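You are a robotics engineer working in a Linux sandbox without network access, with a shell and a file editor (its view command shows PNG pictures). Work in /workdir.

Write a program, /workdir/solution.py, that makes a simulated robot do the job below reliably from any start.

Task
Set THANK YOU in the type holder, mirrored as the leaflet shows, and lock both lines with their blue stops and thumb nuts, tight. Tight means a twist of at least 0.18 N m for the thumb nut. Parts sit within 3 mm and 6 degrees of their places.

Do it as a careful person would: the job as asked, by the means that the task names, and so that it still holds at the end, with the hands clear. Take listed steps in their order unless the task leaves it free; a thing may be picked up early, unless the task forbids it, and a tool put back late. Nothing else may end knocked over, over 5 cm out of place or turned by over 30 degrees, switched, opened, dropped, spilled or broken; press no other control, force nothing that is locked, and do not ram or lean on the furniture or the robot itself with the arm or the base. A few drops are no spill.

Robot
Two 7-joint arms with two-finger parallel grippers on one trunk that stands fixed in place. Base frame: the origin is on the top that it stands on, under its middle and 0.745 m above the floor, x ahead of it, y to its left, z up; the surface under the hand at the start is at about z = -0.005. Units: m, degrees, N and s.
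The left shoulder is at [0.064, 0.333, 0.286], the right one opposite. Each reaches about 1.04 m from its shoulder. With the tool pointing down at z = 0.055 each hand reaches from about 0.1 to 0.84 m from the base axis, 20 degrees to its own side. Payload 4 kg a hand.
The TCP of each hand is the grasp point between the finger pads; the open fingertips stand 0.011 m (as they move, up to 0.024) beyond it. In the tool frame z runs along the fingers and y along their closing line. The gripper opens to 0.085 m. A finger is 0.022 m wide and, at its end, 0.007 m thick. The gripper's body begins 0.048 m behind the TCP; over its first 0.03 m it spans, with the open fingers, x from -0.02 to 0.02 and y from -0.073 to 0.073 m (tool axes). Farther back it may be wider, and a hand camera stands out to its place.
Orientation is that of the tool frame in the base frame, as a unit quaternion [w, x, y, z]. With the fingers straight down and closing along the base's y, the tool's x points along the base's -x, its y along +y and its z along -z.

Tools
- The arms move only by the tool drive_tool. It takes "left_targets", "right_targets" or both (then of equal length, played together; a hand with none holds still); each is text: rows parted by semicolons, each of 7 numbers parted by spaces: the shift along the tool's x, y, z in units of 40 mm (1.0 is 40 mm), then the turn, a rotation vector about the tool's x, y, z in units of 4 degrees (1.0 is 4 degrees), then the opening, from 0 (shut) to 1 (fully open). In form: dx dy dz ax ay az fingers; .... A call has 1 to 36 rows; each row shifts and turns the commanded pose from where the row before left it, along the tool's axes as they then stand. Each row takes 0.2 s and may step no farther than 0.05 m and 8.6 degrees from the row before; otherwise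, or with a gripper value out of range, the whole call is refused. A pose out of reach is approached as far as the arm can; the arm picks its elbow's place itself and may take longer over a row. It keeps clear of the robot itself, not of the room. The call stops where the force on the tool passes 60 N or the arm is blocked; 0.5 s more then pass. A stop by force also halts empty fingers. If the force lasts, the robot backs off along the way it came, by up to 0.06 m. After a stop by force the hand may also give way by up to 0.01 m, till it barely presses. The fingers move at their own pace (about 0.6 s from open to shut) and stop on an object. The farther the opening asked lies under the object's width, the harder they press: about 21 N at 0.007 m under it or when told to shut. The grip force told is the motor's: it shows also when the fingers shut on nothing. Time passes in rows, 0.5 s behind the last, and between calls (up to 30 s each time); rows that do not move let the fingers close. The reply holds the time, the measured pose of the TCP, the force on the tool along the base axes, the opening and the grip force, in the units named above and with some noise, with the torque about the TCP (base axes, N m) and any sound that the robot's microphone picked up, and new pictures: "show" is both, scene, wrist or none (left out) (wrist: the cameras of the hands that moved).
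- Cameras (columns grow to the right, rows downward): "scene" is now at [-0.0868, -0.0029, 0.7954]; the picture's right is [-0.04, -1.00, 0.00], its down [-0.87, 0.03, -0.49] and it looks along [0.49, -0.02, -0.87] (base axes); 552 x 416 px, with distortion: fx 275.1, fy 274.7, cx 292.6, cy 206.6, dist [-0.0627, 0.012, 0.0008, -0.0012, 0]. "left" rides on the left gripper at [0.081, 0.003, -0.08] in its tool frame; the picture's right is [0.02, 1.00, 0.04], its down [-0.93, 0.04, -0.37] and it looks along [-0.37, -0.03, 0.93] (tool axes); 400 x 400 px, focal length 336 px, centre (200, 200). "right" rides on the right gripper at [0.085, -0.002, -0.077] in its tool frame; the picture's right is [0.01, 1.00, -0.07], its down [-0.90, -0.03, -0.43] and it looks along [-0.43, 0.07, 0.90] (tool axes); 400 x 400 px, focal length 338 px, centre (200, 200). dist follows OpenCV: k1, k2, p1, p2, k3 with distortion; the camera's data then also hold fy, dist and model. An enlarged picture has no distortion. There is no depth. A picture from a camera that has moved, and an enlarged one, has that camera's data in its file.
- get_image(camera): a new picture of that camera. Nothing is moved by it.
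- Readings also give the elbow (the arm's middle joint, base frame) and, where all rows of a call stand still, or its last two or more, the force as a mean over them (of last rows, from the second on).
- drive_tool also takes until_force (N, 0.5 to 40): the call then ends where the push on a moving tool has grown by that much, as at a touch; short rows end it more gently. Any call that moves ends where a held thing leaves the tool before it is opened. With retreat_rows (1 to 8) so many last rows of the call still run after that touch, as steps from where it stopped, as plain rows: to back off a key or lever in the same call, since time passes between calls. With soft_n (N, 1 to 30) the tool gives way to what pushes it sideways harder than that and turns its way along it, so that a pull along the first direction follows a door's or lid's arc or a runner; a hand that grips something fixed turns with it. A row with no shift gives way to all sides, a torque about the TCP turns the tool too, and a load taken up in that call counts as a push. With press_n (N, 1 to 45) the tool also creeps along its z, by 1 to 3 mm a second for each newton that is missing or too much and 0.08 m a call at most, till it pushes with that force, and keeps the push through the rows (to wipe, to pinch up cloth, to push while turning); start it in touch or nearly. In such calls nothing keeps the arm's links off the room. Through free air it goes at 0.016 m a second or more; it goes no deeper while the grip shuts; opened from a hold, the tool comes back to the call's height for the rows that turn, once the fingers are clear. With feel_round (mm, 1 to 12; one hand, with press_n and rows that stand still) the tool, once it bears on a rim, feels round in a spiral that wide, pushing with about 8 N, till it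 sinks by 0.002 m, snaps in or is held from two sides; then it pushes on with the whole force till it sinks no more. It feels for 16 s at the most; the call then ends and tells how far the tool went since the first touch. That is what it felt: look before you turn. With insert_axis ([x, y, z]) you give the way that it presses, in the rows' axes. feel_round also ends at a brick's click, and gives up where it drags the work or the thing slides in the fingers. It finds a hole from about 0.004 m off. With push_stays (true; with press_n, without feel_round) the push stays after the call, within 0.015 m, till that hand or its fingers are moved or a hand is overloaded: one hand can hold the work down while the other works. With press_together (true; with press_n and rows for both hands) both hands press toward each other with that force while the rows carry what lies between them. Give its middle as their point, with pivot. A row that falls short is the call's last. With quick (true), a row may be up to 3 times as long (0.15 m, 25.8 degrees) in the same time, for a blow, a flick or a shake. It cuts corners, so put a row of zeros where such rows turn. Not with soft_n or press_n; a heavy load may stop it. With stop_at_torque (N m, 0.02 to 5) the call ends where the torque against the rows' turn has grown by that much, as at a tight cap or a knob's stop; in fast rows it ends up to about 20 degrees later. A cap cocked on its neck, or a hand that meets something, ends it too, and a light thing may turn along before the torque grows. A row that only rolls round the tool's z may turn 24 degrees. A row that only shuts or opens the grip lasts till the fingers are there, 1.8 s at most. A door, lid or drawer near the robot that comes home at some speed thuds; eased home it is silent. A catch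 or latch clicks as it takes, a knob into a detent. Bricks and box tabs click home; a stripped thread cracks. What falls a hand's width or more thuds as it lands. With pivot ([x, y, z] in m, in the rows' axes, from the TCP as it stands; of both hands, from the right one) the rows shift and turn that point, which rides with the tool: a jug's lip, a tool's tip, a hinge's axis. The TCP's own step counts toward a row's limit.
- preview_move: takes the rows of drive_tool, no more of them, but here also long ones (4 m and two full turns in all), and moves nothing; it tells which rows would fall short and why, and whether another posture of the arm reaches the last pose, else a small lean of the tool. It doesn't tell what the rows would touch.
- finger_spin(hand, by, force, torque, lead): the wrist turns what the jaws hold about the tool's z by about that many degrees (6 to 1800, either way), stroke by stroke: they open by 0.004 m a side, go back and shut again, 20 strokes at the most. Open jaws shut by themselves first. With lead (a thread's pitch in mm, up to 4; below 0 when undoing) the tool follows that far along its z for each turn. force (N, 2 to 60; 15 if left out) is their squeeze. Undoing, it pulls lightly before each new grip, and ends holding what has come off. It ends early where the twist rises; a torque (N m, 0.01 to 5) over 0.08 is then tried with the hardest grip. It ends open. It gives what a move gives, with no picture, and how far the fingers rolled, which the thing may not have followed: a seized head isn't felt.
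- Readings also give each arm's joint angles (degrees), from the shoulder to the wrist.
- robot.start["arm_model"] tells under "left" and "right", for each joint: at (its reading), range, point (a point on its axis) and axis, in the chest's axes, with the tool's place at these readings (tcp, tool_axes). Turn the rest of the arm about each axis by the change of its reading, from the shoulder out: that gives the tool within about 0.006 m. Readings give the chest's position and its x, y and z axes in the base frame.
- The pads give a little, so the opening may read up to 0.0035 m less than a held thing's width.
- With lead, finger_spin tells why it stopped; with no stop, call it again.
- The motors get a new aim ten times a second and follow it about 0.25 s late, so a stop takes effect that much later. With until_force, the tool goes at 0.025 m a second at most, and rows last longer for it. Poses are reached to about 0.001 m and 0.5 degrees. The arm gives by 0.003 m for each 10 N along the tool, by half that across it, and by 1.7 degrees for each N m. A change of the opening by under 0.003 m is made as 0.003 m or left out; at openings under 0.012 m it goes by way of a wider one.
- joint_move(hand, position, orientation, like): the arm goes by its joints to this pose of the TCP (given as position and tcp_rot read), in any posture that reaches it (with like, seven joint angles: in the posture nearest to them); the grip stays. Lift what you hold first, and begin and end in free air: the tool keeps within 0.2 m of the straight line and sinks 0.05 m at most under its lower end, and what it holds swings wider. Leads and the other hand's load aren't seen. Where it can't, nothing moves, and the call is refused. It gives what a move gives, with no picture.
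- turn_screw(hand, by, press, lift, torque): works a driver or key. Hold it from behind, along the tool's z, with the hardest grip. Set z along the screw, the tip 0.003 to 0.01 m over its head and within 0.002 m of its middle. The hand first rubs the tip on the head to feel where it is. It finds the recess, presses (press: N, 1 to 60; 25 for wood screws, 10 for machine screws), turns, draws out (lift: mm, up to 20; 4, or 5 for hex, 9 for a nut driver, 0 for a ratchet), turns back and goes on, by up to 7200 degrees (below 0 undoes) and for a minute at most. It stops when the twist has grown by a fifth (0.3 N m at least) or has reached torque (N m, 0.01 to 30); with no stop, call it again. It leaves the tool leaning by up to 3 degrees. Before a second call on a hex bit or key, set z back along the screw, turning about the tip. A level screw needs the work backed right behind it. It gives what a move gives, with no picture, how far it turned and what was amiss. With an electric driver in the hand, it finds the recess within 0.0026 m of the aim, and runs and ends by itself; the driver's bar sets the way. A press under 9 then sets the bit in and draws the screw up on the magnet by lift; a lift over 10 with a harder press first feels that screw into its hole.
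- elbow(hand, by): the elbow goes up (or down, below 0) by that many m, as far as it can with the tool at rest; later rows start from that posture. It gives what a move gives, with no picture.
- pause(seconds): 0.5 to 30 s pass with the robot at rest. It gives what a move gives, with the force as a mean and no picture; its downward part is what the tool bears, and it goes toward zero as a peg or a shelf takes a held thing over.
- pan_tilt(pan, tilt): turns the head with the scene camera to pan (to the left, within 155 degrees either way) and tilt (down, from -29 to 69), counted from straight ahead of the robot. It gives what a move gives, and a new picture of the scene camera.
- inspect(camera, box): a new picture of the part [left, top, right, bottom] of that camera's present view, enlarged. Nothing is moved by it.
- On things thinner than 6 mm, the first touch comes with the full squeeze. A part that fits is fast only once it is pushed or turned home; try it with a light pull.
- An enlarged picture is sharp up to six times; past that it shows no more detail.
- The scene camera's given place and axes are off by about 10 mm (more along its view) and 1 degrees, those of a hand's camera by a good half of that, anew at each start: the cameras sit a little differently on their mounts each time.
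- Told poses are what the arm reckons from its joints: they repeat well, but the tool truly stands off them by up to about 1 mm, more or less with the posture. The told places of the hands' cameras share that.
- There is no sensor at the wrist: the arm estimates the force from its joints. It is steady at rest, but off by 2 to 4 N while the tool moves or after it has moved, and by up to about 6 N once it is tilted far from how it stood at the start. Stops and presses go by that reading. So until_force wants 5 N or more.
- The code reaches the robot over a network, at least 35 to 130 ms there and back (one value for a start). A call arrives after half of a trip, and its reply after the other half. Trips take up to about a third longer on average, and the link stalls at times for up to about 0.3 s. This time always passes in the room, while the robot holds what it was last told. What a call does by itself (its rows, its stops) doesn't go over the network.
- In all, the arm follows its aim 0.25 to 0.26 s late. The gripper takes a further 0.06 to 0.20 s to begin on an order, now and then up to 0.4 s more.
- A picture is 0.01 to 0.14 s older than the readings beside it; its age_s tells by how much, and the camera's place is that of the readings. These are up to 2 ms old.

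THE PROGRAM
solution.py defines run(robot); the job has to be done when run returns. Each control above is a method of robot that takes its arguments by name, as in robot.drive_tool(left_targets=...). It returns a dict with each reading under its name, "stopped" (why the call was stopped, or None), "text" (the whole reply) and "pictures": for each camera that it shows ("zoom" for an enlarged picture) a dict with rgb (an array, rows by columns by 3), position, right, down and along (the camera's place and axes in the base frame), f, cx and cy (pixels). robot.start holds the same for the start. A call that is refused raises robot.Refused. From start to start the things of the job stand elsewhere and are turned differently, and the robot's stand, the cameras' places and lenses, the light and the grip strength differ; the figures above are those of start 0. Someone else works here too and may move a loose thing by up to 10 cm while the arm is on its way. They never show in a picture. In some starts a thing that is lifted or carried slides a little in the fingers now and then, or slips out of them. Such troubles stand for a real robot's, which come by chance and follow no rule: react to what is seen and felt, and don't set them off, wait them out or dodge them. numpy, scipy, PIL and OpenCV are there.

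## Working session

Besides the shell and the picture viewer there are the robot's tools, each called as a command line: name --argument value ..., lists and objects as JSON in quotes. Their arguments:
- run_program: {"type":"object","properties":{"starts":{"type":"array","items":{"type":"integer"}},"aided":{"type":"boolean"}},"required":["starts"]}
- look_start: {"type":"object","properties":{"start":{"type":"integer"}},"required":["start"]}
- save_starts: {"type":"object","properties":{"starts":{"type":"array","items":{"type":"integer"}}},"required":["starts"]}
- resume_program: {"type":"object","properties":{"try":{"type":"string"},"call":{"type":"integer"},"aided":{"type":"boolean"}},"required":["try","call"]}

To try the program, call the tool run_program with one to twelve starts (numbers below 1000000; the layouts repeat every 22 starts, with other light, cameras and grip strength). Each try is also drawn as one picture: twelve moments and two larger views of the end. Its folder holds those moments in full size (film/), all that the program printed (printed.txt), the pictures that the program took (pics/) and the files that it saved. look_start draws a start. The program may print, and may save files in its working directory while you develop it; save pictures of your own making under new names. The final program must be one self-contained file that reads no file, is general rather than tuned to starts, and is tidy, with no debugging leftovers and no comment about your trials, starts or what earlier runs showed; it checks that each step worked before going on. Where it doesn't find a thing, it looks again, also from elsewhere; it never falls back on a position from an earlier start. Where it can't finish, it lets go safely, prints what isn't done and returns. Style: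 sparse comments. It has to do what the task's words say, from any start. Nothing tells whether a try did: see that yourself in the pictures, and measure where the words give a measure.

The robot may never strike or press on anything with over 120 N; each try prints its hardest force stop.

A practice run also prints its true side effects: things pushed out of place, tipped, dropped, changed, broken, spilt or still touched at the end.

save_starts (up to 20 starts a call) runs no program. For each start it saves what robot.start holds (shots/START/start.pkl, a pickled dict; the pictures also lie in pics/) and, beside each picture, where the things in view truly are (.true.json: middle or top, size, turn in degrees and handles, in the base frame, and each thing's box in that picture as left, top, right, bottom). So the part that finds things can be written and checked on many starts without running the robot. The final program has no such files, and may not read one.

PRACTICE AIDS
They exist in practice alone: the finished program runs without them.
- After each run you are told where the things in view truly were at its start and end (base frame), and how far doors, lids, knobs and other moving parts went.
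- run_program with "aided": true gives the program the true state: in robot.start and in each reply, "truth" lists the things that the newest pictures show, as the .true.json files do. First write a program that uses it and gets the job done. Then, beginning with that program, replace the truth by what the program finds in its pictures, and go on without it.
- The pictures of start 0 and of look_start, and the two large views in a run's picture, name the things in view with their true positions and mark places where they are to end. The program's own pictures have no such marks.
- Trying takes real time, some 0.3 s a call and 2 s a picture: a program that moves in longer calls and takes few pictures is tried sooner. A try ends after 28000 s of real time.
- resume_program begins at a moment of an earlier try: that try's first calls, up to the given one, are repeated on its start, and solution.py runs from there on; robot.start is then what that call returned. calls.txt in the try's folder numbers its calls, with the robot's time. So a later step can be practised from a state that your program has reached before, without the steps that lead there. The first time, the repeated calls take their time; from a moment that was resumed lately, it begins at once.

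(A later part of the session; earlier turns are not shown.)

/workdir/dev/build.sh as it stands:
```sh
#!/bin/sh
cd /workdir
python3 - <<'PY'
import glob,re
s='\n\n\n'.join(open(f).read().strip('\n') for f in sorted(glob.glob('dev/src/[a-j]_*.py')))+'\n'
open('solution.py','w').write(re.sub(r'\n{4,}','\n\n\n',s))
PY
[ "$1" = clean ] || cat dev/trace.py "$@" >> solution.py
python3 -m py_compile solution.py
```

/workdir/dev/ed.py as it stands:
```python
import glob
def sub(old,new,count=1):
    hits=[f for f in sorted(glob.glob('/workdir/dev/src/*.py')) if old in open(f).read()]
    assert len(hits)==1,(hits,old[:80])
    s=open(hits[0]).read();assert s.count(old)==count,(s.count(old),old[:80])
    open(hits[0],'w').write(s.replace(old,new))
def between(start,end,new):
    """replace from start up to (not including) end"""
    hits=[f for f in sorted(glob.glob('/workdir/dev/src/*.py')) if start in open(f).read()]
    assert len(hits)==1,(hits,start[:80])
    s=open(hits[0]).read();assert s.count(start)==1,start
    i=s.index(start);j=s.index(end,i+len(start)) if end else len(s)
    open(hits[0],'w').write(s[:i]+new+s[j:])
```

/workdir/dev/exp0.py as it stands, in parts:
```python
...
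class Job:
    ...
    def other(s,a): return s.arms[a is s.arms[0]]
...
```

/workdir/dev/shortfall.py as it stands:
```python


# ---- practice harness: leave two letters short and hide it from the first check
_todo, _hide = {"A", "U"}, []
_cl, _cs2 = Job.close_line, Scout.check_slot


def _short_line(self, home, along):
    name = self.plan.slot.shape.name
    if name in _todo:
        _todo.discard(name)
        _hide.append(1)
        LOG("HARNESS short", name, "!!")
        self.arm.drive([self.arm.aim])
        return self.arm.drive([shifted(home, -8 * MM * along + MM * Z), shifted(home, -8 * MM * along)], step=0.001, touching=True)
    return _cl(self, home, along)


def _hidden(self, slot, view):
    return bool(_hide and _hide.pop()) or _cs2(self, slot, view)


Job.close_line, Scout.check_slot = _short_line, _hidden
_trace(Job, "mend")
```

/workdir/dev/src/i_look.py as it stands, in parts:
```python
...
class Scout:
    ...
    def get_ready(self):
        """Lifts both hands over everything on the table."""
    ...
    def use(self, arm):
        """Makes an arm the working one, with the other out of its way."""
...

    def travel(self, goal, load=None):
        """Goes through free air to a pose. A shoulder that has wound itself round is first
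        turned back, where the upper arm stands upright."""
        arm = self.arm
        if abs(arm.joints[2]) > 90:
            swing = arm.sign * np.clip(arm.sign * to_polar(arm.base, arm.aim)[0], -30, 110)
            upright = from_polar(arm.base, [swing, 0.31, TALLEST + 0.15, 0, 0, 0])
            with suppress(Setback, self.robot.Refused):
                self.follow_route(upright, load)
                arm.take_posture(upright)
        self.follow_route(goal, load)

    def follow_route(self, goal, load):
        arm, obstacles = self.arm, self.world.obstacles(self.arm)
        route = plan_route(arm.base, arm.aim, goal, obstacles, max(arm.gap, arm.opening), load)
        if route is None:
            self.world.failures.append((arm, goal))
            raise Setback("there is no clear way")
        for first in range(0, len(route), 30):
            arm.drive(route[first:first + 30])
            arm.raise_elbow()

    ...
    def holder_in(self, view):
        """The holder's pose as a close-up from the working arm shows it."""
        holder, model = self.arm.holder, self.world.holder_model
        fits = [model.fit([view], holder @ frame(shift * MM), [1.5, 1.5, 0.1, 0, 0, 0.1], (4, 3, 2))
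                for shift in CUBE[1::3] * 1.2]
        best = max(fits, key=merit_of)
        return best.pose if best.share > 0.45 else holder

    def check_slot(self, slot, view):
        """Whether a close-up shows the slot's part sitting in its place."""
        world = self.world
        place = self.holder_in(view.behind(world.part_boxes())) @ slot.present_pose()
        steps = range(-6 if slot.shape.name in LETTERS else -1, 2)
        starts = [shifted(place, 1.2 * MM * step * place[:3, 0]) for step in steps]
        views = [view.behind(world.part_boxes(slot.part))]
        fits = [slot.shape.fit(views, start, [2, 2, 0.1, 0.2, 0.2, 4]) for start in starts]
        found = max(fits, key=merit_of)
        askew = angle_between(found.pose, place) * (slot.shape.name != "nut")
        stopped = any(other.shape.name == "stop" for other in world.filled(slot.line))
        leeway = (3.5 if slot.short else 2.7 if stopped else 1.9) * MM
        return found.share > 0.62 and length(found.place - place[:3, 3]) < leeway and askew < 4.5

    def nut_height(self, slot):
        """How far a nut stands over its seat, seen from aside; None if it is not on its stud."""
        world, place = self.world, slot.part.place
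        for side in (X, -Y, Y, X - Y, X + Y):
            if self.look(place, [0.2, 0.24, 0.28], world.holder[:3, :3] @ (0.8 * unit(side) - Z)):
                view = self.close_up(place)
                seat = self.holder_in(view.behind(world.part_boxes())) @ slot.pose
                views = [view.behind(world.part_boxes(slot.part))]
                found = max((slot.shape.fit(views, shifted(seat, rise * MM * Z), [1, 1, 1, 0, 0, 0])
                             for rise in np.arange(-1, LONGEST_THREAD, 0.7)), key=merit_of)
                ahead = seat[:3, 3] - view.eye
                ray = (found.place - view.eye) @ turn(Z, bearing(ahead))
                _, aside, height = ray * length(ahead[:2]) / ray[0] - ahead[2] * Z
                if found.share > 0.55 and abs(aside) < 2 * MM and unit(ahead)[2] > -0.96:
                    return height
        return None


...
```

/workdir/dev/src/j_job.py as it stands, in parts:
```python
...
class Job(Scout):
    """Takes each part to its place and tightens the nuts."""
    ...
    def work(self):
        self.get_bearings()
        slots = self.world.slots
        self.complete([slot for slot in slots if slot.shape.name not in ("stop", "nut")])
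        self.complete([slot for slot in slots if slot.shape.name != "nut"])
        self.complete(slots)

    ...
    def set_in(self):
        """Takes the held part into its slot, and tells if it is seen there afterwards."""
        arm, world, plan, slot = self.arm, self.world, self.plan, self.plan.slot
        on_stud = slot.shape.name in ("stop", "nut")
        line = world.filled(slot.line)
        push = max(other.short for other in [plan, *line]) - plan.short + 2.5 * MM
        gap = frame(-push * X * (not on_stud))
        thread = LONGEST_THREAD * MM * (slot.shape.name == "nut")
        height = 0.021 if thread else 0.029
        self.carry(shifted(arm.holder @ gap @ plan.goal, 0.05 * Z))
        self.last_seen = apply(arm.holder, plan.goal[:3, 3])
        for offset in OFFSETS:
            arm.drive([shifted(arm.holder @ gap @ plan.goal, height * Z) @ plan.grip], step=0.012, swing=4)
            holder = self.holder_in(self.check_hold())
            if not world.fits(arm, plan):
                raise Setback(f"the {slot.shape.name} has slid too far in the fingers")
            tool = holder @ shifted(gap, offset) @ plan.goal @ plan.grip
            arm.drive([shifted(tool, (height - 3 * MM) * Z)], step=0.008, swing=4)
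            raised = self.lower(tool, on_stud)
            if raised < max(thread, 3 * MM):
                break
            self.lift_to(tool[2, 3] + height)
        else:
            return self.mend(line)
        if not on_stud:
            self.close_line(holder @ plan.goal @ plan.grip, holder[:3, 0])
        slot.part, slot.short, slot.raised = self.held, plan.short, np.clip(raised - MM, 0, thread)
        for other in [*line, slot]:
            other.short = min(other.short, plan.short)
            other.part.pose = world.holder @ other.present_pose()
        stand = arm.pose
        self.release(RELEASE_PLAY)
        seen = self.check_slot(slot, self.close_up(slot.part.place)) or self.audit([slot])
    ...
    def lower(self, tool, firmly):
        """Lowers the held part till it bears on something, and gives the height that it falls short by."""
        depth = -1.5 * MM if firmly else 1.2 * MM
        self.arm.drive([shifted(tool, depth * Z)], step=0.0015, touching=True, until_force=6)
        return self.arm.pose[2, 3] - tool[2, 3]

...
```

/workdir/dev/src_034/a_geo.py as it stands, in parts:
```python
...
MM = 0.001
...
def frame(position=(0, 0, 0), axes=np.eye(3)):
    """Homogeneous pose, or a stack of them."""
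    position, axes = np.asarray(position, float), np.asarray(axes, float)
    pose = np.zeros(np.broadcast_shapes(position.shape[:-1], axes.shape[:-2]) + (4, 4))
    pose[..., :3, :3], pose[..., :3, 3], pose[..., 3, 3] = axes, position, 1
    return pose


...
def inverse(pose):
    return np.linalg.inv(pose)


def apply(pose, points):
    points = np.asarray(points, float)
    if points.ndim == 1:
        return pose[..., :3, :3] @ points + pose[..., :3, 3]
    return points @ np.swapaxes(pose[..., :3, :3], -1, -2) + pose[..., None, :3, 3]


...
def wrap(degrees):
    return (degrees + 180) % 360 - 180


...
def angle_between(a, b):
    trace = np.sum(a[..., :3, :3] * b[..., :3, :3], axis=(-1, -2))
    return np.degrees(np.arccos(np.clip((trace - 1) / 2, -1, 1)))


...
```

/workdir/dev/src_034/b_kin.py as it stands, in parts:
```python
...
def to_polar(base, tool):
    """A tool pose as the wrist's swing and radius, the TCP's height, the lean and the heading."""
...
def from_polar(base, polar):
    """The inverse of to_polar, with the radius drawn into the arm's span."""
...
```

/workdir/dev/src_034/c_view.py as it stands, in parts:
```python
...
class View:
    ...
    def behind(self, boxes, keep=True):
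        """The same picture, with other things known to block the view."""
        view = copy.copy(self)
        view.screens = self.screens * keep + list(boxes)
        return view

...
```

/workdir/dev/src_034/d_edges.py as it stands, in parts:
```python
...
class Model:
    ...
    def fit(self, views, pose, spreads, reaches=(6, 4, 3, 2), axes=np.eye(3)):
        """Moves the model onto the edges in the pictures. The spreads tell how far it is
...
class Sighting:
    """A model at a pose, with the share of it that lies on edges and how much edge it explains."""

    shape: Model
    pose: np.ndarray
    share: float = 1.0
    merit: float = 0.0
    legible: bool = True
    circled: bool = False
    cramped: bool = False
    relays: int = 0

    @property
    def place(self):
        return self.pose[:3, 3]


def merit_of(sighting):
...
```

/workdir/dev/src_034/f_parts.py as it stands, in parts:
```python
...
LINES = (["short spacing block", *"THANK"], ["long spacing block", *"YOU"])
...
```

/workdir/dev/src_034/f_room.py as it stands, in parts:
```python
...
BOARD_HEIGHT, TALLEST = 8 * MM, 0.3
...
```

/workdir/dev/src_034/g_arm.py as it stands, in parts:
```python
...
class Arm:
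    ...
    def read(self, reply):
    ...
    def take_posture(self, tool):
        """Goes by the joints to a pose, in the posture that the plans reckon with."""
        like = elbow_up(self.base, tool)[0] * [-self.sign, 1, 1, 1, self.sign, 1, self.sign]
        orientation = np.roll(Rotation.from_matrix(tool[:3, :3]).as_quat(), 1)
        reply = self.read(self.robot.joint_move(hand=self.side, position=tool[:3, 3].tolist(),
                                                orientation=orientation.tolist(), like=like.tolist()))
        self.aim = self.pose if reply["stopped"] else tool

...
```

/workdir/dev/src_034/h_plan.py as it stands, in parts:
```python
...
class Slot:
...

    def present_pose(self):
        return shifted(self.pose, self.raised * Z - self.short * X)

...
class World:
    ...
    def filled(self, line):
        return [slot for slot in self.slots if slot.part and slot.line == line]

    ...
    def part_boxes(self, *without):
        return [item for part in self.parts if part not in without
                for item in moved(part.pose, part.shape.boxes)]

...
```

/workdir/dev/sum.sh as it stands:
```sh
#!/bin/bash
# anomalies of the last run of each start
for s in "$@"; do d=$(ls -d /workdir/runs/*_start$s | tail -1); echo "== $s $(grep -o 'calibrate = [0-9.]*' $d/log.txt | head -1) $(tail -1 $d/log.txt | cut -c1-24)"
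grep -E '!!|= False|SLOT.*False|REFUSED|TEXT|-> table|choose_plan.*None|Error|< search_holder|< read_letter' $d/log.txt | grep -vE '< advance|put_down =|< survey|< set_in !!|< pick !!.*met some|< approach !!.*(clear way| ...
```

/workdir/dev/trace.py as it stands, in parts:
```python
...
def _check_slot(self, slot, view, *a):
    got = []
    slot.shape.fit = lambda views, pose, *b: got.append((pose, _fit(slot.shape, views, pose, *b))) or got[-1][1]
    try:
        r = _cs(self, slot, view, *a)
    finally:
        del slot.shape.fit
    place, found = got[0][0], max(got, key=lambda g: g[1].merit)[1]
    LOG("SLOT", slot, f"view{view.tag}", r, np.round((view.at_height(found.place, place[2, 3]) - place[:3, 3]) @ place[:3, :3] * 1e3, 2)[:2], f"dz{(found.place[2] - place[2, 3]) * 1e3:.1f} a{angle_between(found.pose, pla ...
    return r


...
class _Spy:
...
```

```bash
cd /workdir && python3 - <<'EOF'
import glob,re,pickle,numpy as np
f=sorted(glob.glob('shots/*/start.pkl'))[0]
m=pickle.load(open(f,'rb'))['arm_model']
for s in m: print(s,m[s]['range'] if isinstance(m[s],dict) else '')
for f in sorted(glob.glob('runs/0[23]*_start*/log.txt')):
    if int(f[5:8])<24: continue
    J=[(int(l[1:5]),[int(x) for x in m[1].split()]) for l in open(f) if (m:=re.search(r' j\[([^]]*)\]',l))]
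    bad=[(c,j) for c,j in J if abs(j[4])>100 and j[5]<0]
    oth=[(c,j) for c,j in J if abs(j[4])>100 and j[5]>=0]
    ref=sum('REFUSED joint_move' in l for l in open(f))
    if bad or ref or oth: print(f[5:-8],len(J),'flipped',len(bad),'other',len(oth),'refused',ref,bad[:1],bad[-1:])
EOF
```

```text
left [[-175.0, 175.0], [-126.0, 126.0], [-175.0, 175.0], [2.0, 145.0], [-175.0, 175.0], [-117.0, 117.0], [-175.0, 175.0]]
right [[-175.0, 175.0], [-126.0, 126.0], [-175.0, 175.0], [2.0, 145.0], [-175.0, 175.0], [-117.0, 117.0], [-175.0, 175.0]]
024_start11 81 flipped 0 other 1 refused 0 [] []
028_start33 87 flipped 0 other 0 refused 1 [] []
029_start94 109 flipped 2 other 2 refused 5 [(468, [69, 64, -19, 34, -174, -76, 165])] [(476, [51, 72, -47, 41, -175, -66, 79])]
031_start0 142 flipped 38 other 0 refused 0 [(498, [85, 33, 24, 74, 154, -82, -172])] [(1038, [78, 12, 25, 77, 175, -92, -111])]
032_start7 927 flipped 5 other 0 refused 0 [(954, [70, 31, 2, 110, 132, -37, -81])] [(962, [86, 44, 21, 85, 137, -32, -123])]
033_start14 70 flipped 0 other 1 refused 0 [] []
033_start4 146 flipped 0 other 1 refused 0 [] []
034_start19 103 flipped 0 other 1 refused 0 [] []
037_start116 131 flipped 17 other 3 refused 11 [(96, [82, 50, 16, 73, 159, -78, -15])] [(313, [-80, 14, 44, 67, 170, -103, -170])]
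```

```bash
cd /workdir && cat > dev/e.py <<'EOF'
from ed import *
between('''    def travel(self, goal, load=None):''','''    def follow_route(''','''    def travel(self, goal, load=None):
        """Goes through free air to a pose."""
        with suppress(Setback, self.robot.Refused):
            self.unwind(load)
        self.follow_route(goal, load)

    def unwind(self, load):
        """Turns back a wrist or shoulder that has wound itself round, high up and where it is straight."""
        arm = self.arm
        flipped = abs(arm.joints[4]) > 115
        if flipped or abs(arm.joints[2]) > 90:
            swing, *_, heading = to_polar(arm.base, arm.aim)
            swing = arm.sign * np.clip(arm.sign * swing, -30, 110)
            heading = np.copysign(90, heading if abs(heading) > 90 else arm.sign * arm.joints[6])
            for attitude in [(-60, heading), (0, 0)] if flipped else [(0, 0)]:
                tool = from_polar(arm.base, [swing, 0.31, TALLEST + 0.15, 0, *attitude])
                self.follow_route(tool, load)
                arm.take_posture(tool)

''')
between('''    def check_slot(self, slot, view):''','''    def nut_height(''','''    def check_slot(self, slot, view):
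        """Whether a close-up shows the slot's part in its place, or where the next can push it home."""
        world = self.world
        place = self.holder_in(view.behind(world.part_boxes())) @ slot.present_pose()
        starts = [place @ frame(1.2 * MM * step * X) for step in range(-1 if slot.on_stud else -6, 2)]
        views = [view.behind(world.part_boxes(slot.part))]
        fits = [slot.shape.fit(views, start, [2, 2, 0.1, 0.2, 0.2, 4]) for start in starts]
        found = max(fits, key=merit_of)
        if found.share < 0.62 or angle_between(found.pose, place) > 4.5 and slot.shape.name != "nut":
            return False
        stopped = any(other.on_stud for other in world.filled(slot.line))
        leeway = (3.5 if slot.short else 2.7 if stopped else 1.9) * MM
        along, across, _ = apply(inverse(place), found.place)
        if along < -1.5 * MM and not slot.on_stud and slot.shape.name != LINES[slot.line][-1]:
            slot.short, along = slot.short - along, 0
            slot.part.pose = world.holder @ slot.present_pose()
        return np.hypot(along, across) < leeway

''')
sub('''    def present_pose(self):''','''    @property
    def on_stud(self):
        return self.shape.name in ("stop", "nut")

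    def present_pose(self):''')
sub('''        on_stud = slot.shape.name in ("stop", "nut")
''','')
sub('''(not on_stud))''','''(not slot.on_stud))''')
sub('''self.lower(tool, on_stud)''','''self.lower(tool, slot.on_stud)''')
sub('''        if not on_stud:''','''        if not slot.on_stud:''')
sub('''if slot.shape.name not in ("stop", "nut")])''','''if not slot.on_stud])''')
EOF
python3 dev/e.py; grep -n "^LINES\|^TALLEST" dev/src/*.py
python3 - <<'EOF'
s=open('/workdir/dev/trace.py').read()
s=s.replace("place, found = got[0][0], max","place, found = got[-2][0], max")
s=s.replace('''s{found.share:.2f}")
    return r''','''s{found.share:.2f} short{slot.short * 1e3:.1f}")
    return r''')
open('/workdir/dev/trace.py','w').write(s)
EOF
cat > dev/fliptest.py <<'EOF'


def run(robot):
    job = Job(_Spy(robot))
    try:
        job.get_ready()
        for arm in job.arms:
            job.use(arm)
            for h0, j5, h1, lean in ((90, 170, 15, (0, 0)), (-90, 170, -150, (20, 0)), (90, -170, 160, (-20, 10)), (-90, -170, -8, (0, -20))):
                tool = from_polar(arm.base, [0, 0.31, 0.45, 0, -60, h0])
                job.travel(tool)
                like = arm.joints.copy()
                like[4:] = j5, -like[5], wrap(like[6] + 180)
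                q = np.roll(Rotation.from_matrix(tool[:3, :3]).as_quat(), 1)
                try:
                    arm.read(job.robot.joint_move(hand=arm.side, position=tool[:3, 3].tolist(), orientation=q.tolist(), like=like.tolist()))
                    job.follow_route(from_polar(arm.base, [-20 * arm.sign, 0.5, 0.36, *lean, h1]), None)
                except (Setback, robot.Refused) as e:
                    print("prep", e)
                before = np.round(arm.joints)
                job.travel(from_polar(arm.base, [10 * arm.sign, 0.45, 0.36, 0, 0, -h1 / 2]))
                print(arm.side, before, "->", np.round(arm.joints))
    except Exception:
        print(_tb.format_exc()[-600:])
EOF
dev/build.sh dev/fliptest.py && awk 'length>110' dev/src/*.py
```

```text
dev/src/f_parts.py:26:LINES = (["short spacing block", *"THANK"], ["long spacing block", *"YOU"])
```

run_program --starts '[0]'

```text
start 0: the program ran to its end; ended at 401 s after 79 calls; force stops 0; side effects: none; picture: runs/038_start0/film.png
truly, at the start (base frame, m): letter t type middle [0.449, 0.152, 0.015], turned 76.0 degrees; letter h type middle [0.363, 0.185, 0.007], turned -166.0 degrees; letter a type middle [0.563, -0.002, 0.007], turned 93.0 degrees; letter n type middle [0.625, 0.111, 0.007], turned 153.0 degrees; letter k type middle [0.51, -0.049, 0.007], turned -154.0 degrees; letter y type middle [0.414, -0.128, 0.007], turned -105.0 degrees; letter o type middle [0.45, 0.231, 0.007], turned -159.0 degrees; letter u type middle [0.526, 0.27, 0.007], turned -104.0 degrees; short spacing block middle [0.131, -0.263, 0.004], turned -91.0 degrees; end stop middle [0.206, -0.115, 0.004], turned -133.0 degrees; long spacing block middle [0.3, -0.238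, 0.004], turned -107.0 degrees; end stop middle [0.224, 0.013, 0.007], turned 120.0 degrees; thumb nut middle [0.289, 0.127, 0.001], turned -111.0 degrees; thumb nut middle [0.423, -0.073, 0.001], turned 105.0 degrees; leaflet middle [0.295, 0.29, 0.121], turned 39.0 degrees; type board middle [0.527, 0.158, -0.001], turned 31.0 degrees
truly, at the end (base frame, m): letter t type middle [0.449, 0.152, 0.015], turned 76.0 degrees; letter h type middle [0.363, 0.185, 0.007], turned -166.0 degrees; letter a type middle [0.563, -0.002, 0.007], turned 93.0 degrees; letter n type middle [0.625, 0.111, 0.007], turned 153.0 degrees; letter k type middle [0.51, -0.049, 0.007], turned -154.0 degrees; letter y type middle [0.414, -0.128, 0.007], turned -105.0 degrees; letter o type middle [0.45, 0.231, 0.007], turned -159.0 degrees; letter u type middle [0.526, 0.27, 0.007], turned -104.0 degrees; short spacing block middle [0.131, -0.263, 0.004], turned -91.0 degrees; end stop middle [0.206, -0.115, 0.004], turned -133.0 degrees; long spacing block middle [0.3, -0.238, 0.004], turned -107.0 degrees; end stop middle [0.224, 0.013, 0.007], turned 120.0 degrees; thumb nut middle [0.289, 0.127, 0.001], turned -111.0 degrees; thumb nut middle [0.423, -0.073, 0.001], turned 105.0 degrees
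left [ 26.  25.  11.  64. 175. -90. 169.] -> [ 9. 20. 28. 74. -9. 88. 16.]
left [ 48.  31.  51.  68. 175. -85. -12.] -> [  4.  19.  22.  74.  -7.  88. -68.]
left [  -8.   36.  -56.   66. -174.  -94.   -2.] -> [-7. 19.  4. 74. -2. 87. 82.]
left [  14.   26.  -10.   66. -174.  -67. -175.] -> [-1. 19. 14. 74. -5. 88.  0.]
right [  35.   27.   28.   64.  168.  -92. -156.] -> [ 2. 19. 18. 74. -6. 87. -2.]
right [ 29.  26.  15.  67. 154. -90.  36.] -> [-0. 19. 15. 74. -5. 88. 80.]
right [   3.   30.  -31.   66. -147. -102.  -30.] -> [  4.  19.  22.  74.  -7.  88. -74.]
right [   9.   27.  -19.   66. -169.  -68.  165.] -> [ 1. 19. 16. 74. -5. 88.  9.]
```

```bash
cd /workdir && dev/build.sh dev/shortfall.py && echo built
```

```text
built
```

run_program --starts '[116,28,11,16]'

```text
start 116: the program ran to its end; ended at 2560 s after 1100 calls; force stops 0; side effects: none; picture: runs/039_start116/film.png
truly, at the start (base frame, m): letter t type middle [0.264, 0.387, 0.005], turned -84.0 degrees; letter h type middle [0.073, 0.607, 0.005], turned -67.0 degrees; letter a type middle [0.024, 0.544, 0.005], turned -83.0 degrees; letter k type middle [0.314, 0.314, 0.005], turned 16.0 degrees; letter y type middle [0.308, 0.408, 0.005], turned 80.0 degrees; letter o type middle [0.292, 0.591, 0.005], turned -58.0 degrees; short spacing block middle [0.251, 0.181, 0.003], turned -116.0 degrees; end stop middle [0.221, -0.146, 0.003], turned 111.0 degrees; long spacing block middle [0.097, 0.101, 0.003], turned 47.0 degrees; end stop middle [0.067, 0.195, 0.003], turned 166.0 degrees; thumb nut middle [0.313, 0.019, -0.001], turned -28.0 degrees; thumb nut middle [0.212, 0.096, -0.001], turned 99.0 degrees; type board middle [0.167, 0.498, -0.003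], turned 95.0 degrees
truly, at the end (base frame, m): letter t type middle [0.118, 0.309, 0.016], turned 95.0 degrees; letter h type middle [0.12, 0.294, 0.016], turned 95.0 degrees; letter a type middle [0.121, 0.277, 0.016], turned 95.0 degrees; letter n type middle [0.123, 0.26, 0.016], turned -85.0 degrees; letter k type middle [0.124, 0.244, 0.016], turned 95.0 degrees; letter y type middle [0.166, 0.296, 0.016], turned 95.0 degrees; letter o type middle [0.167, 0.279, 0.016], turned 95.0 degrees; letter u type middle [0.169, 0.262, 0.016], turned 95.0 degrees; short spacing block middle [0.118, 0.321, 0.014], turned -85.0 degrees; end stop middle [0.171, 0.231, 0.014], turned 94.0 degrees; long spacing block middle [0.165, 0.317, 0.014], turned -85.0 degrees; end stop middle [0.126, 0.212, 0.014], turned 95.0 degrees; thumb nut middle [0.172, 0.219, 0.018], turned 60.0 degrees; thumb nut middle [0.127, 0.201, 0.018], turned 136.0 degrees
THANK YOU is set and both lines are locked.

start 28: the program ran to its end; ended at 2152 s after 971 calls; force stops 0; side effects: none; picture: runs/039_start28/film.png
truly, at the start (base frame, m): letter t type middle [0.264, 0.387, 0.005], turned -84.0 degrees; letter h type middle [0.073, 0.607, 0.005], turned -67.0 degrees; letter a type middle [0.024, 0.544, 0.005], turned -83.0 degrees; letter k type middle [0.314, 0.314, 0.005], turned 16.0 degrees; letter y type middle [0.308, 0.408, 0.005], turned 80.0 degrees; letter o type middle [0.292, 0.591, 0.005], turned -58.0 degrees; short spacing block middle [0.251, 0.181, 0.003], turned -116.0 degrees; end stop middle [0.221, -0.146, 0.003], turned 111.0 degrees; long spacing block middle [0.097, 0.101, 0.003], turned 47.0 degrees; end stop middle [0.067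, 0.195, 0.003], turned 166.0 degrees; thumb nut middle [0.313, 0.019, -0.001], turned -28.0 degrees; thumb nut middle [0.212, 0.096, -0.001], turned 99.0 degrees; type board middle [0.167, 0.498, -0.003], turned 95.0 degrees
truly, at the end (base frame, m): letter t type middle [0.119, 0.309, 0.016], turned 95.0 degrees; letter h type middle [0.12, 0.294, 0.016], turned 94.0 degrees; letter a type middle [0.121, 0.277, 0.016], turned 94.0 degrees; letter n type middle [0.122, 0.26, 0.016], turned -86.0 degrees; letter k type middle [0.123, 0.243, 0.016], turned 95.0 degrees; letter y type middle [0.166, 0.296, 0.016], turned 95.0 degrees; letter o type middle [0.167, 0.279, 0.016], turned 95.0 degrees; letter u type middle [0.169, 0.262, 0.016], turned 95.0 degrees; short spacing block middle [0.117, 0.321, 0.014], turned -85.0 degrees; end stop middle [0.171, 0.231, 0.014], turned 94.0 degrees; long spacing block middle [0.165, 0.317, 0.014], turned -85.0 degrees; end stop middle [0.126, 0.212, 0.014], turned 95.0 degrees; thumb nut middle [0.172, 0.219, 0.018], turned 34.0 degrees; thumb nut middle [0.127, 0.201, 0.018], turned 94.0 degrees
THANK YOU is set and both lines are locked.

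start 11: the program ran to its end; ended at 1837 s after 859 calls; force stops 0; side effects: none; picture: runs/039_start11/film.png
truly, at the start (base frame, m): letter t type middle [0.422, -0.593, 0.012], turned 81.0 degrees; letter h type middle [0.5, -0.541, 0.004], turned 106.0 degrees; letter a type middle [0.386, -0.79, 0.004], turned -1.0 degrees; letter n type middle [0.318, -0.304, 0.004], turned -174.0 degrees; letter k type middle [0.274, -0.706, 0.004], turned 75.0 degrees; letter y type middle [0.218, -0.542, 0.004], turned 5.0 degrees; letter o type middle [0.318, -0.36, 0.004], turned 73.0 degrees; letter u type middle [0.189, -0.611, 0.004], turned 49.0 degrees; short spacing block middle [0.026, -0.264, 0.002], turned 59.0 degrees; end stop middle [0.132, -0.278, 0.002], turned -125.0 degrees; long spacing block middle [0.146, -0.46, 0.002], turned 98.0 degrees; end stop middle [0.052, -0.423, 0.002], turned 165.0 degrees; thumb nut middle [0.27, -0.242, -0.001], turned 82.0 degrees; thumb nut middle [0.127, -0.537, -0.001], turned 53.0 degrees; leaflet middle [0.487, -0.284, 0.134], turned -56.0 degrees
truly, at the end (base frame, m): letter t type middle [0.298, -0.428, 0.016], turned -51.0 degrees; letter h type middle [0.289, -0.416, 0.016], turned 129.0 degrees; letter a type middle [0.277, -0.403, 0.016], turned -51.0 degrees; letter n type middle [0.267, -0.389, 0.016], turned 129.0 degrees; letter k type middle [0.256, -0.376, 0.016], turned -51.0 degrees; letter y type middle [0.251, -0.444, 0.016], turned -51.0 degrees; letter o type middle [0.24, -0.43, 0.016], turned -51.0 degrees; letter u type middle [0.229, -0.417, 0.016], turned -51.0 degrees; short spacing block middle [0.305, -0.437, 0.014], turned -51.0 degrees; end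 stop middle [0.236, -0.351, 0.014], turned -51.0 degrees; long spacing block middle [0.264, -0.461, 0.014], turned 129.0 degrees; end stop middle [0.21, -0.392, 0.014], turned -51.0 degrees; thumb nut middle [0.202, -0.384, 0.018], turned 157.0 degrees; thumb nut middle [0.229, -0.343, 0.018], turned 9.0 degrees; type board middle [0.379, -0.58, -0.003], turned -59.0 degrees; leaflet middle [-0.202, 0.546, 0.134], turned -51.0 degrees
THANK YOU is set and both lines are locked.

start 16: the program ran to its end; ended at 2430 s after 1128 calls; force stops 0; side effects: none; picture: runs/039_start16/film.png
truly, at the start (base frame, m): letter t type middle [0.327, -0.504, 0.007], turned -140.0 degrees; letter h type middle [0.58, -0.624, 0.007], turned -28.0 degrees; letter a type middle [0.253, -0.462, 0.007], turned -118.0 degrees; letter n type middle [0.325, -0.451, 0.007], turned -68.0 degrees; letter k type middle [0.399, -0.612, 0.007], turned 172.0 degrees; letter y type middle [0.122, -0.233, 0.007], turned -28.0 degrees; letter o type middle [0.54, -0.445, 0.014], turned -93.0 degrees; letter u type middle [0.399, -0.667, 0.007], turned 148.0 degrees; short spacing block middle [0.206, -0.329, 0.005], turned 33.0 degrees; end stop middle [0.024, -0.246, 0.005], turned -121.0 degrees; long spacing block middle [0.355, -0.237, 0.005], turned -71.0 degrees; end stop middle [0.17, -0.372, 0.005], turned 156.0 degrees; thumb nut middle [0.205, -0.146, 0.001], turned 47.0 degrees; leaflet middle [0.519, -0.123, 0.12], turned -37.0 degrees; type board middle [0.492, -0.487, 0.0], turned -38.0 degrees
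truly, at the end (base frame, m): letter t type middle [0.362, -0.333, 0.018], turned -42.0 degrees; letter h type middle [0.351, -0.323, 0.018], turned -42.0 degrees; letter a type middle [0.339, -0.312, 0.018], turned -42.0 degrees; letter n type middle [0.327, -0.301, 0.018], turned -42.0 degrees; letter k type middle [0.316, -0.291, 0.018], turned -42.0 degrees; letter y type middle [0.32, -0.355, 0.018], turned -42.0 degrees; letter o type middle [0.308, -0.344, 0.018], turned -42.0 degrees; letter u type middle [0.296, -0.333, 0.018], turned -42.0 degrees; short spacing block middle [0.37, -0.34, 0.016], turned 138.0 degrees; end stop middle [0.274, -0.313, 0.016], turned -42.0 degrees; long spacing block middle [0.336, -0.368, 0.016], turned -42.0 degrees; end stop middle [0.293, -0.27, 0.016], turned -42.0 degrees; thumb nut middle [0.285, -0.263, 0.02], turned -15.0 degrees; thumb nut middle [0.266, -0.306, 0.02], turned -138.0 degrees; leaflet middle [0.519, -0.123, 0.12], turned -37.0 degrees
THANK YOU is set and both lines are locked.
```

```bash
cd /workdir && N=70 W=120 dev/sum.sh 116 28 11 16 | grep -vE "choose_plan|read_letter|not as it was"; for s in 116 28 11 16; do echo "-- $s"; grep SLOT runs/039_start$s/log.txt | grep -v "short0.0" | sed -E 's/  */ /g; s/ of line//; s/view[0-9]* //; s/dz\S* //' | cut -c1-90 | head -14; done
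```

```text
== 116 calibrate = 0.9468 [1100   2560s] cpu 667.5
[ 84] REFUSED joint_move it found no way there; nothing moved
[ 84] take_posture(pose[560.6 -41. 450. ]h120.0l60.0) !! Refused it found no way there; nothing moved
[ 108] < pick !! the long is not between the fingers
[ 130] travel !! there is no clear way
[ 141] < recover = False 
[ 186] travel !! the held thing left the tool
[ 206] < search_holder = False 
[ 244] < search_holder = False 
[ 427] HARNESS short A !!
[ 485] < recover = False 
[ 487] < mend = False 
[ 487] < set_in = False 
[ 587] travel !! the left arm fell short
[ 587] < use !! the left arm fell short
[ 637] HARNESS short U !!
[ 645] SLOT the U 2 view645 False [-8.35 -0.09] dz0.0 a0.8 s0.86 short0.0
[ 647] SLOT the U 2 view647 False [-8.57 0.01] dz0.0 a0.3 s0.92 short0.0
[ 649] SLOT the U 2 view649 False [-8.89 -0.01] dz0.0 a0.5 s0.85 short0.0
== 28 calibrate = 0.9482 [ 971   2152s] cpu 361.2
[ 8] look([0.138 0.244 0.012], [0.48, 0.52], 0.04) = False 
[ 105] travel !! there is no clear way
[ 113] < recover = False 
[ 243] HARNESS short A !!
[ 303] < recover = False 
[ 306] < mend = False 
[ 306] < set_in = False 
[ 488] HARNESS short U !!
[ 495] SLOT the U 2 view495 False [-6.39 -0.28] dz0.0 a0.4 s0.94 short0.0
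[ 498] SLOT the U 2 view498 False [-6.45 -0.17] dz0.0 a0.4 s0.97 short0.0
[ 500] SLOT the U 2 view500 False [-6.59 -0.19] dz-0.0 a0.6 s0.95 short0.0
== 11 calibrate = 0.9557 [ 859   1837s] cpu 249.4
[ 209] HARNESS short A !!
[ 283] < recover = False 
[ 285] SLOT the A 1 view285 False [-6.92 0.26] dz0.0 a1.0 s0.52 short0.0
[ 287] SLOT the A 1 view287 False [-5.8 0.35] dz0.0 a0.2 s0.58 short0.0
[ 289] SLOT the A 1 view289 False [-5.11 0.17] dz0.0 a1.6 s0.57 short0.0
[ 311] < mend = False 
[ 311] < set_in = False 
[ 403] HARNESS short U !!
[ 410] SLOT the U 2 view410 False [ 2.02 -0.18] dz0.0 a1.4 s0.61 short0.0
[ 413] SLOT the U 2 view413 False [ 1.71 -0.23] dz0.0 a0.8 s0.52 short0.0
[ 415] SLOT the U 2 view415 False [-0.35 0.52] dz-0.0 a0.5 s0.55 short0.0
== 16 calibrate = 0.9071 [1128   2430s] cpu 693.0
[ 85] travel !! the held thing left the tool
[ 85] < put_down !! the held thing left the tool
[ 211] HARNESS short A !!
[ 263] travel !! the held thing left the tool
[ 263] < put_down !! the held thing left the tool
[ 267] < mend = False 
[ 267] < set_in = False 
[ 305] travel !! there is no clear way
[ 337] < pick !! the held thing left the tool
[ 371] REFUSED joint_move it found no way there; nothing moved
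[ 371] take_posture(pose[560.6 -41. 450. ]h120.0l60.0) !! Refused it found no way there; nothing moved
[ 518] travel !! there is no clear way
[ 518] travel !! there is no clear way
[ 518] travel !! there is no clear way
[ 518] < overlook = False 
[ 518] travel !! there is no clear way
[ 518] travel !! there is no clear way
[ 602] < search_holder = False 
[ 640] HARNESS short U !!
[ 647] SLOT the U 2 view647 False [-6.83 -0.26] dz0.0 a0.1 s0.95 short0.0
[ 649] SLOT the U 2 view649 False [-6.95 -0.19] dz0.0 a0.4 s0.94 short0.0
[ 651] SLOT the U 2 view651 False [-6.86 -0.26] dz0.0 a0.5 s0.94 short0.0
[ 953] travel !! there is no clear way
[ 953] < put_down !! there is no clear way
[ 961] < recover = False 
-- 116
[ 96 190s] SLOT the short spacing block 1 True [-0.22 0.4 ] a0.1 s0.99 short72.0
[ 351 972s] SLOT the T 1 True [-0.03 0.22] a0.3 s0.90 short64.0
[ 408 1158s] SLOT the H 1 True [-0.1 -0.27] a0.4 s0.94 short48.0
[ 487 1311s] SLOT the short spacing block 1 True [-7.83 -0.45] a0.6 s1.00 short7.8
[ 487 1311s] SLOT the T 1 True [-8.24 0.18] a0.1 s0.97 short8.2
[ 487 1311s] SLOT the H 1 True [-8.16 -0.26] a0.1 s0.93 short8.2
[ 487 1311s] SLOT the A 1 True [-8.44 -0.1 ] a0.4 s0.92 short8.4
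-- 28
[ 96 181s] SLOT the short spacing block 1 True [-0.4 0.37] a0.4 s0.99 short72.0
[ 132 263s] SLOT the long spacing block 2 True [-1.71 -0.36] a0.3 s1.00 short1.7
[ 167 360s] SLOT the T 1 True [-1.27 -0.18] a0.3 s0.99 short64.0
[ 224 556s] SLOT the H 1 True [-1.79 -0.25] a0.6 s0.97 short49.8
[ 306 724s] SLOT the short spacing block 1 True [-6.4 0.12] a0.9 s0.98 short6.4
[ 306 724s] SLOT the T 1 True [-7.06 -0.17] a0.1 s0.94 short7.1
[ 306 724s] SLOT the H 1 True [-7.01 -0.1 ] a0.8 s0.90 short7.0
[ 306 724s] SLOT the A 1 True [-7.18 0.06] a0.3 s0.91 short7.2
-- 11
-- 16
[ 267 486s] SLOT the A 1 True [-7.87 -0.28] a0.8 s0.97 short7.9
```

```bash
cd /workdir && for a in "116 70 112" "16 355 400"; do set -- $a; grep -E "j\[|REFUSED" runs/039_start$1/log.txt | awk -F'[][ ]+' -v a=$2 -v b=$3 '$2>=a && $2<=b' | sed -E 's/  */ /g; s/= None//; s/, arr\([0-9, ]*\)//' | cut -c1-130; echo; done; grep -c take_posture runs/039_*/log.txt
```

```text
[ 71 122s] travel(pose[ 122. -115.2 324.3]h84.7l14.0)  j[ 97 -21 6 121 13 71 -10] 
[ 75 155s] travel(pose[211.9 94.9 75.1]h64.2l40.0)  j[ 63 37 -15 142 158 41 -166] 
[ 84 167s] REFUSED joint_move it found no way there; nothing moved
[ 86 176s] < travel  j[ 60 41 -25 119 168 16 -146] 
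[ 98 212s] take_posture(pose[560.6 -41. 450. ]h120.0l60.0)  j[ 14 2 -16 107 4 11 87] 
[ 100 219s] take_posture(pose[ 328.5 -175. 450. ]h30.0l0.0)  j[ 14 0 -15 80 0 100 0] 
[ 102 228s] < travel  j[ 68 50 -11 72 -1 76 150] 

[ 356 674s] travel(pose[172. 64.3 62.1]h120.0l50.0)  j[ 29 48 -14 134 79 -40 4] 
[ 362 689s] travel(pose[175.5 58.3 120.6]h120.0l0.0)  j[ 91 28 25 110 163 -45 -116] 
[ 371 702s] REFUSED joint_move it found no way there; nothing moved
[ 373 710s] < travel  j[ 39 19 36 139 156 -27 -24] 
[ 385 746s] take_posture(pose[ 629.6 -231.4 450. ]h99.8l60.0)  j[ 9 2 -1 107 1 11 89] 
[ 387 753s] take_posture(pose[ 365.5 -277.1 450. ]h9.8l0.0)  j[ 9 0 -1 80 0 100 0] 
[ 388 756s] < travel  j[ 41 25 -25 132 10 56 -12] 
[ 397 769s] travel(pose[204.5 22.9 65.3]h70.0l30.0)  j[ 62 50 -11 87 8 74 -6] 

runs/039_start11/log.txt:2
runs/039_start116/log.txt:5
runs/039_start16/log.txt:6
runs/039_start28/log.txt:2
```

```bash
cd /workdir && dev/build.sh clean && cp -r dev/src dev/src_040 && cp solution.py dev/final_040.py && md5sum solution.py && awk 'length>110' solution.py | wc -l; grep -nE "open\(|pickle|LOG|truth|print\(" solution.py; python3 -m pyflakes solution.py 2>&1 | head
```

```text
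0a64d59ba8c3e5bd8c3aca72372369e1  solution.py
0
2270:        print("THANK YOU is set and both lines are locked.")
2272:        print(f"Stopped because {reason}. Not done: {'; '.join(job.undone())}.")
python3.13: No module named pyflakes
```

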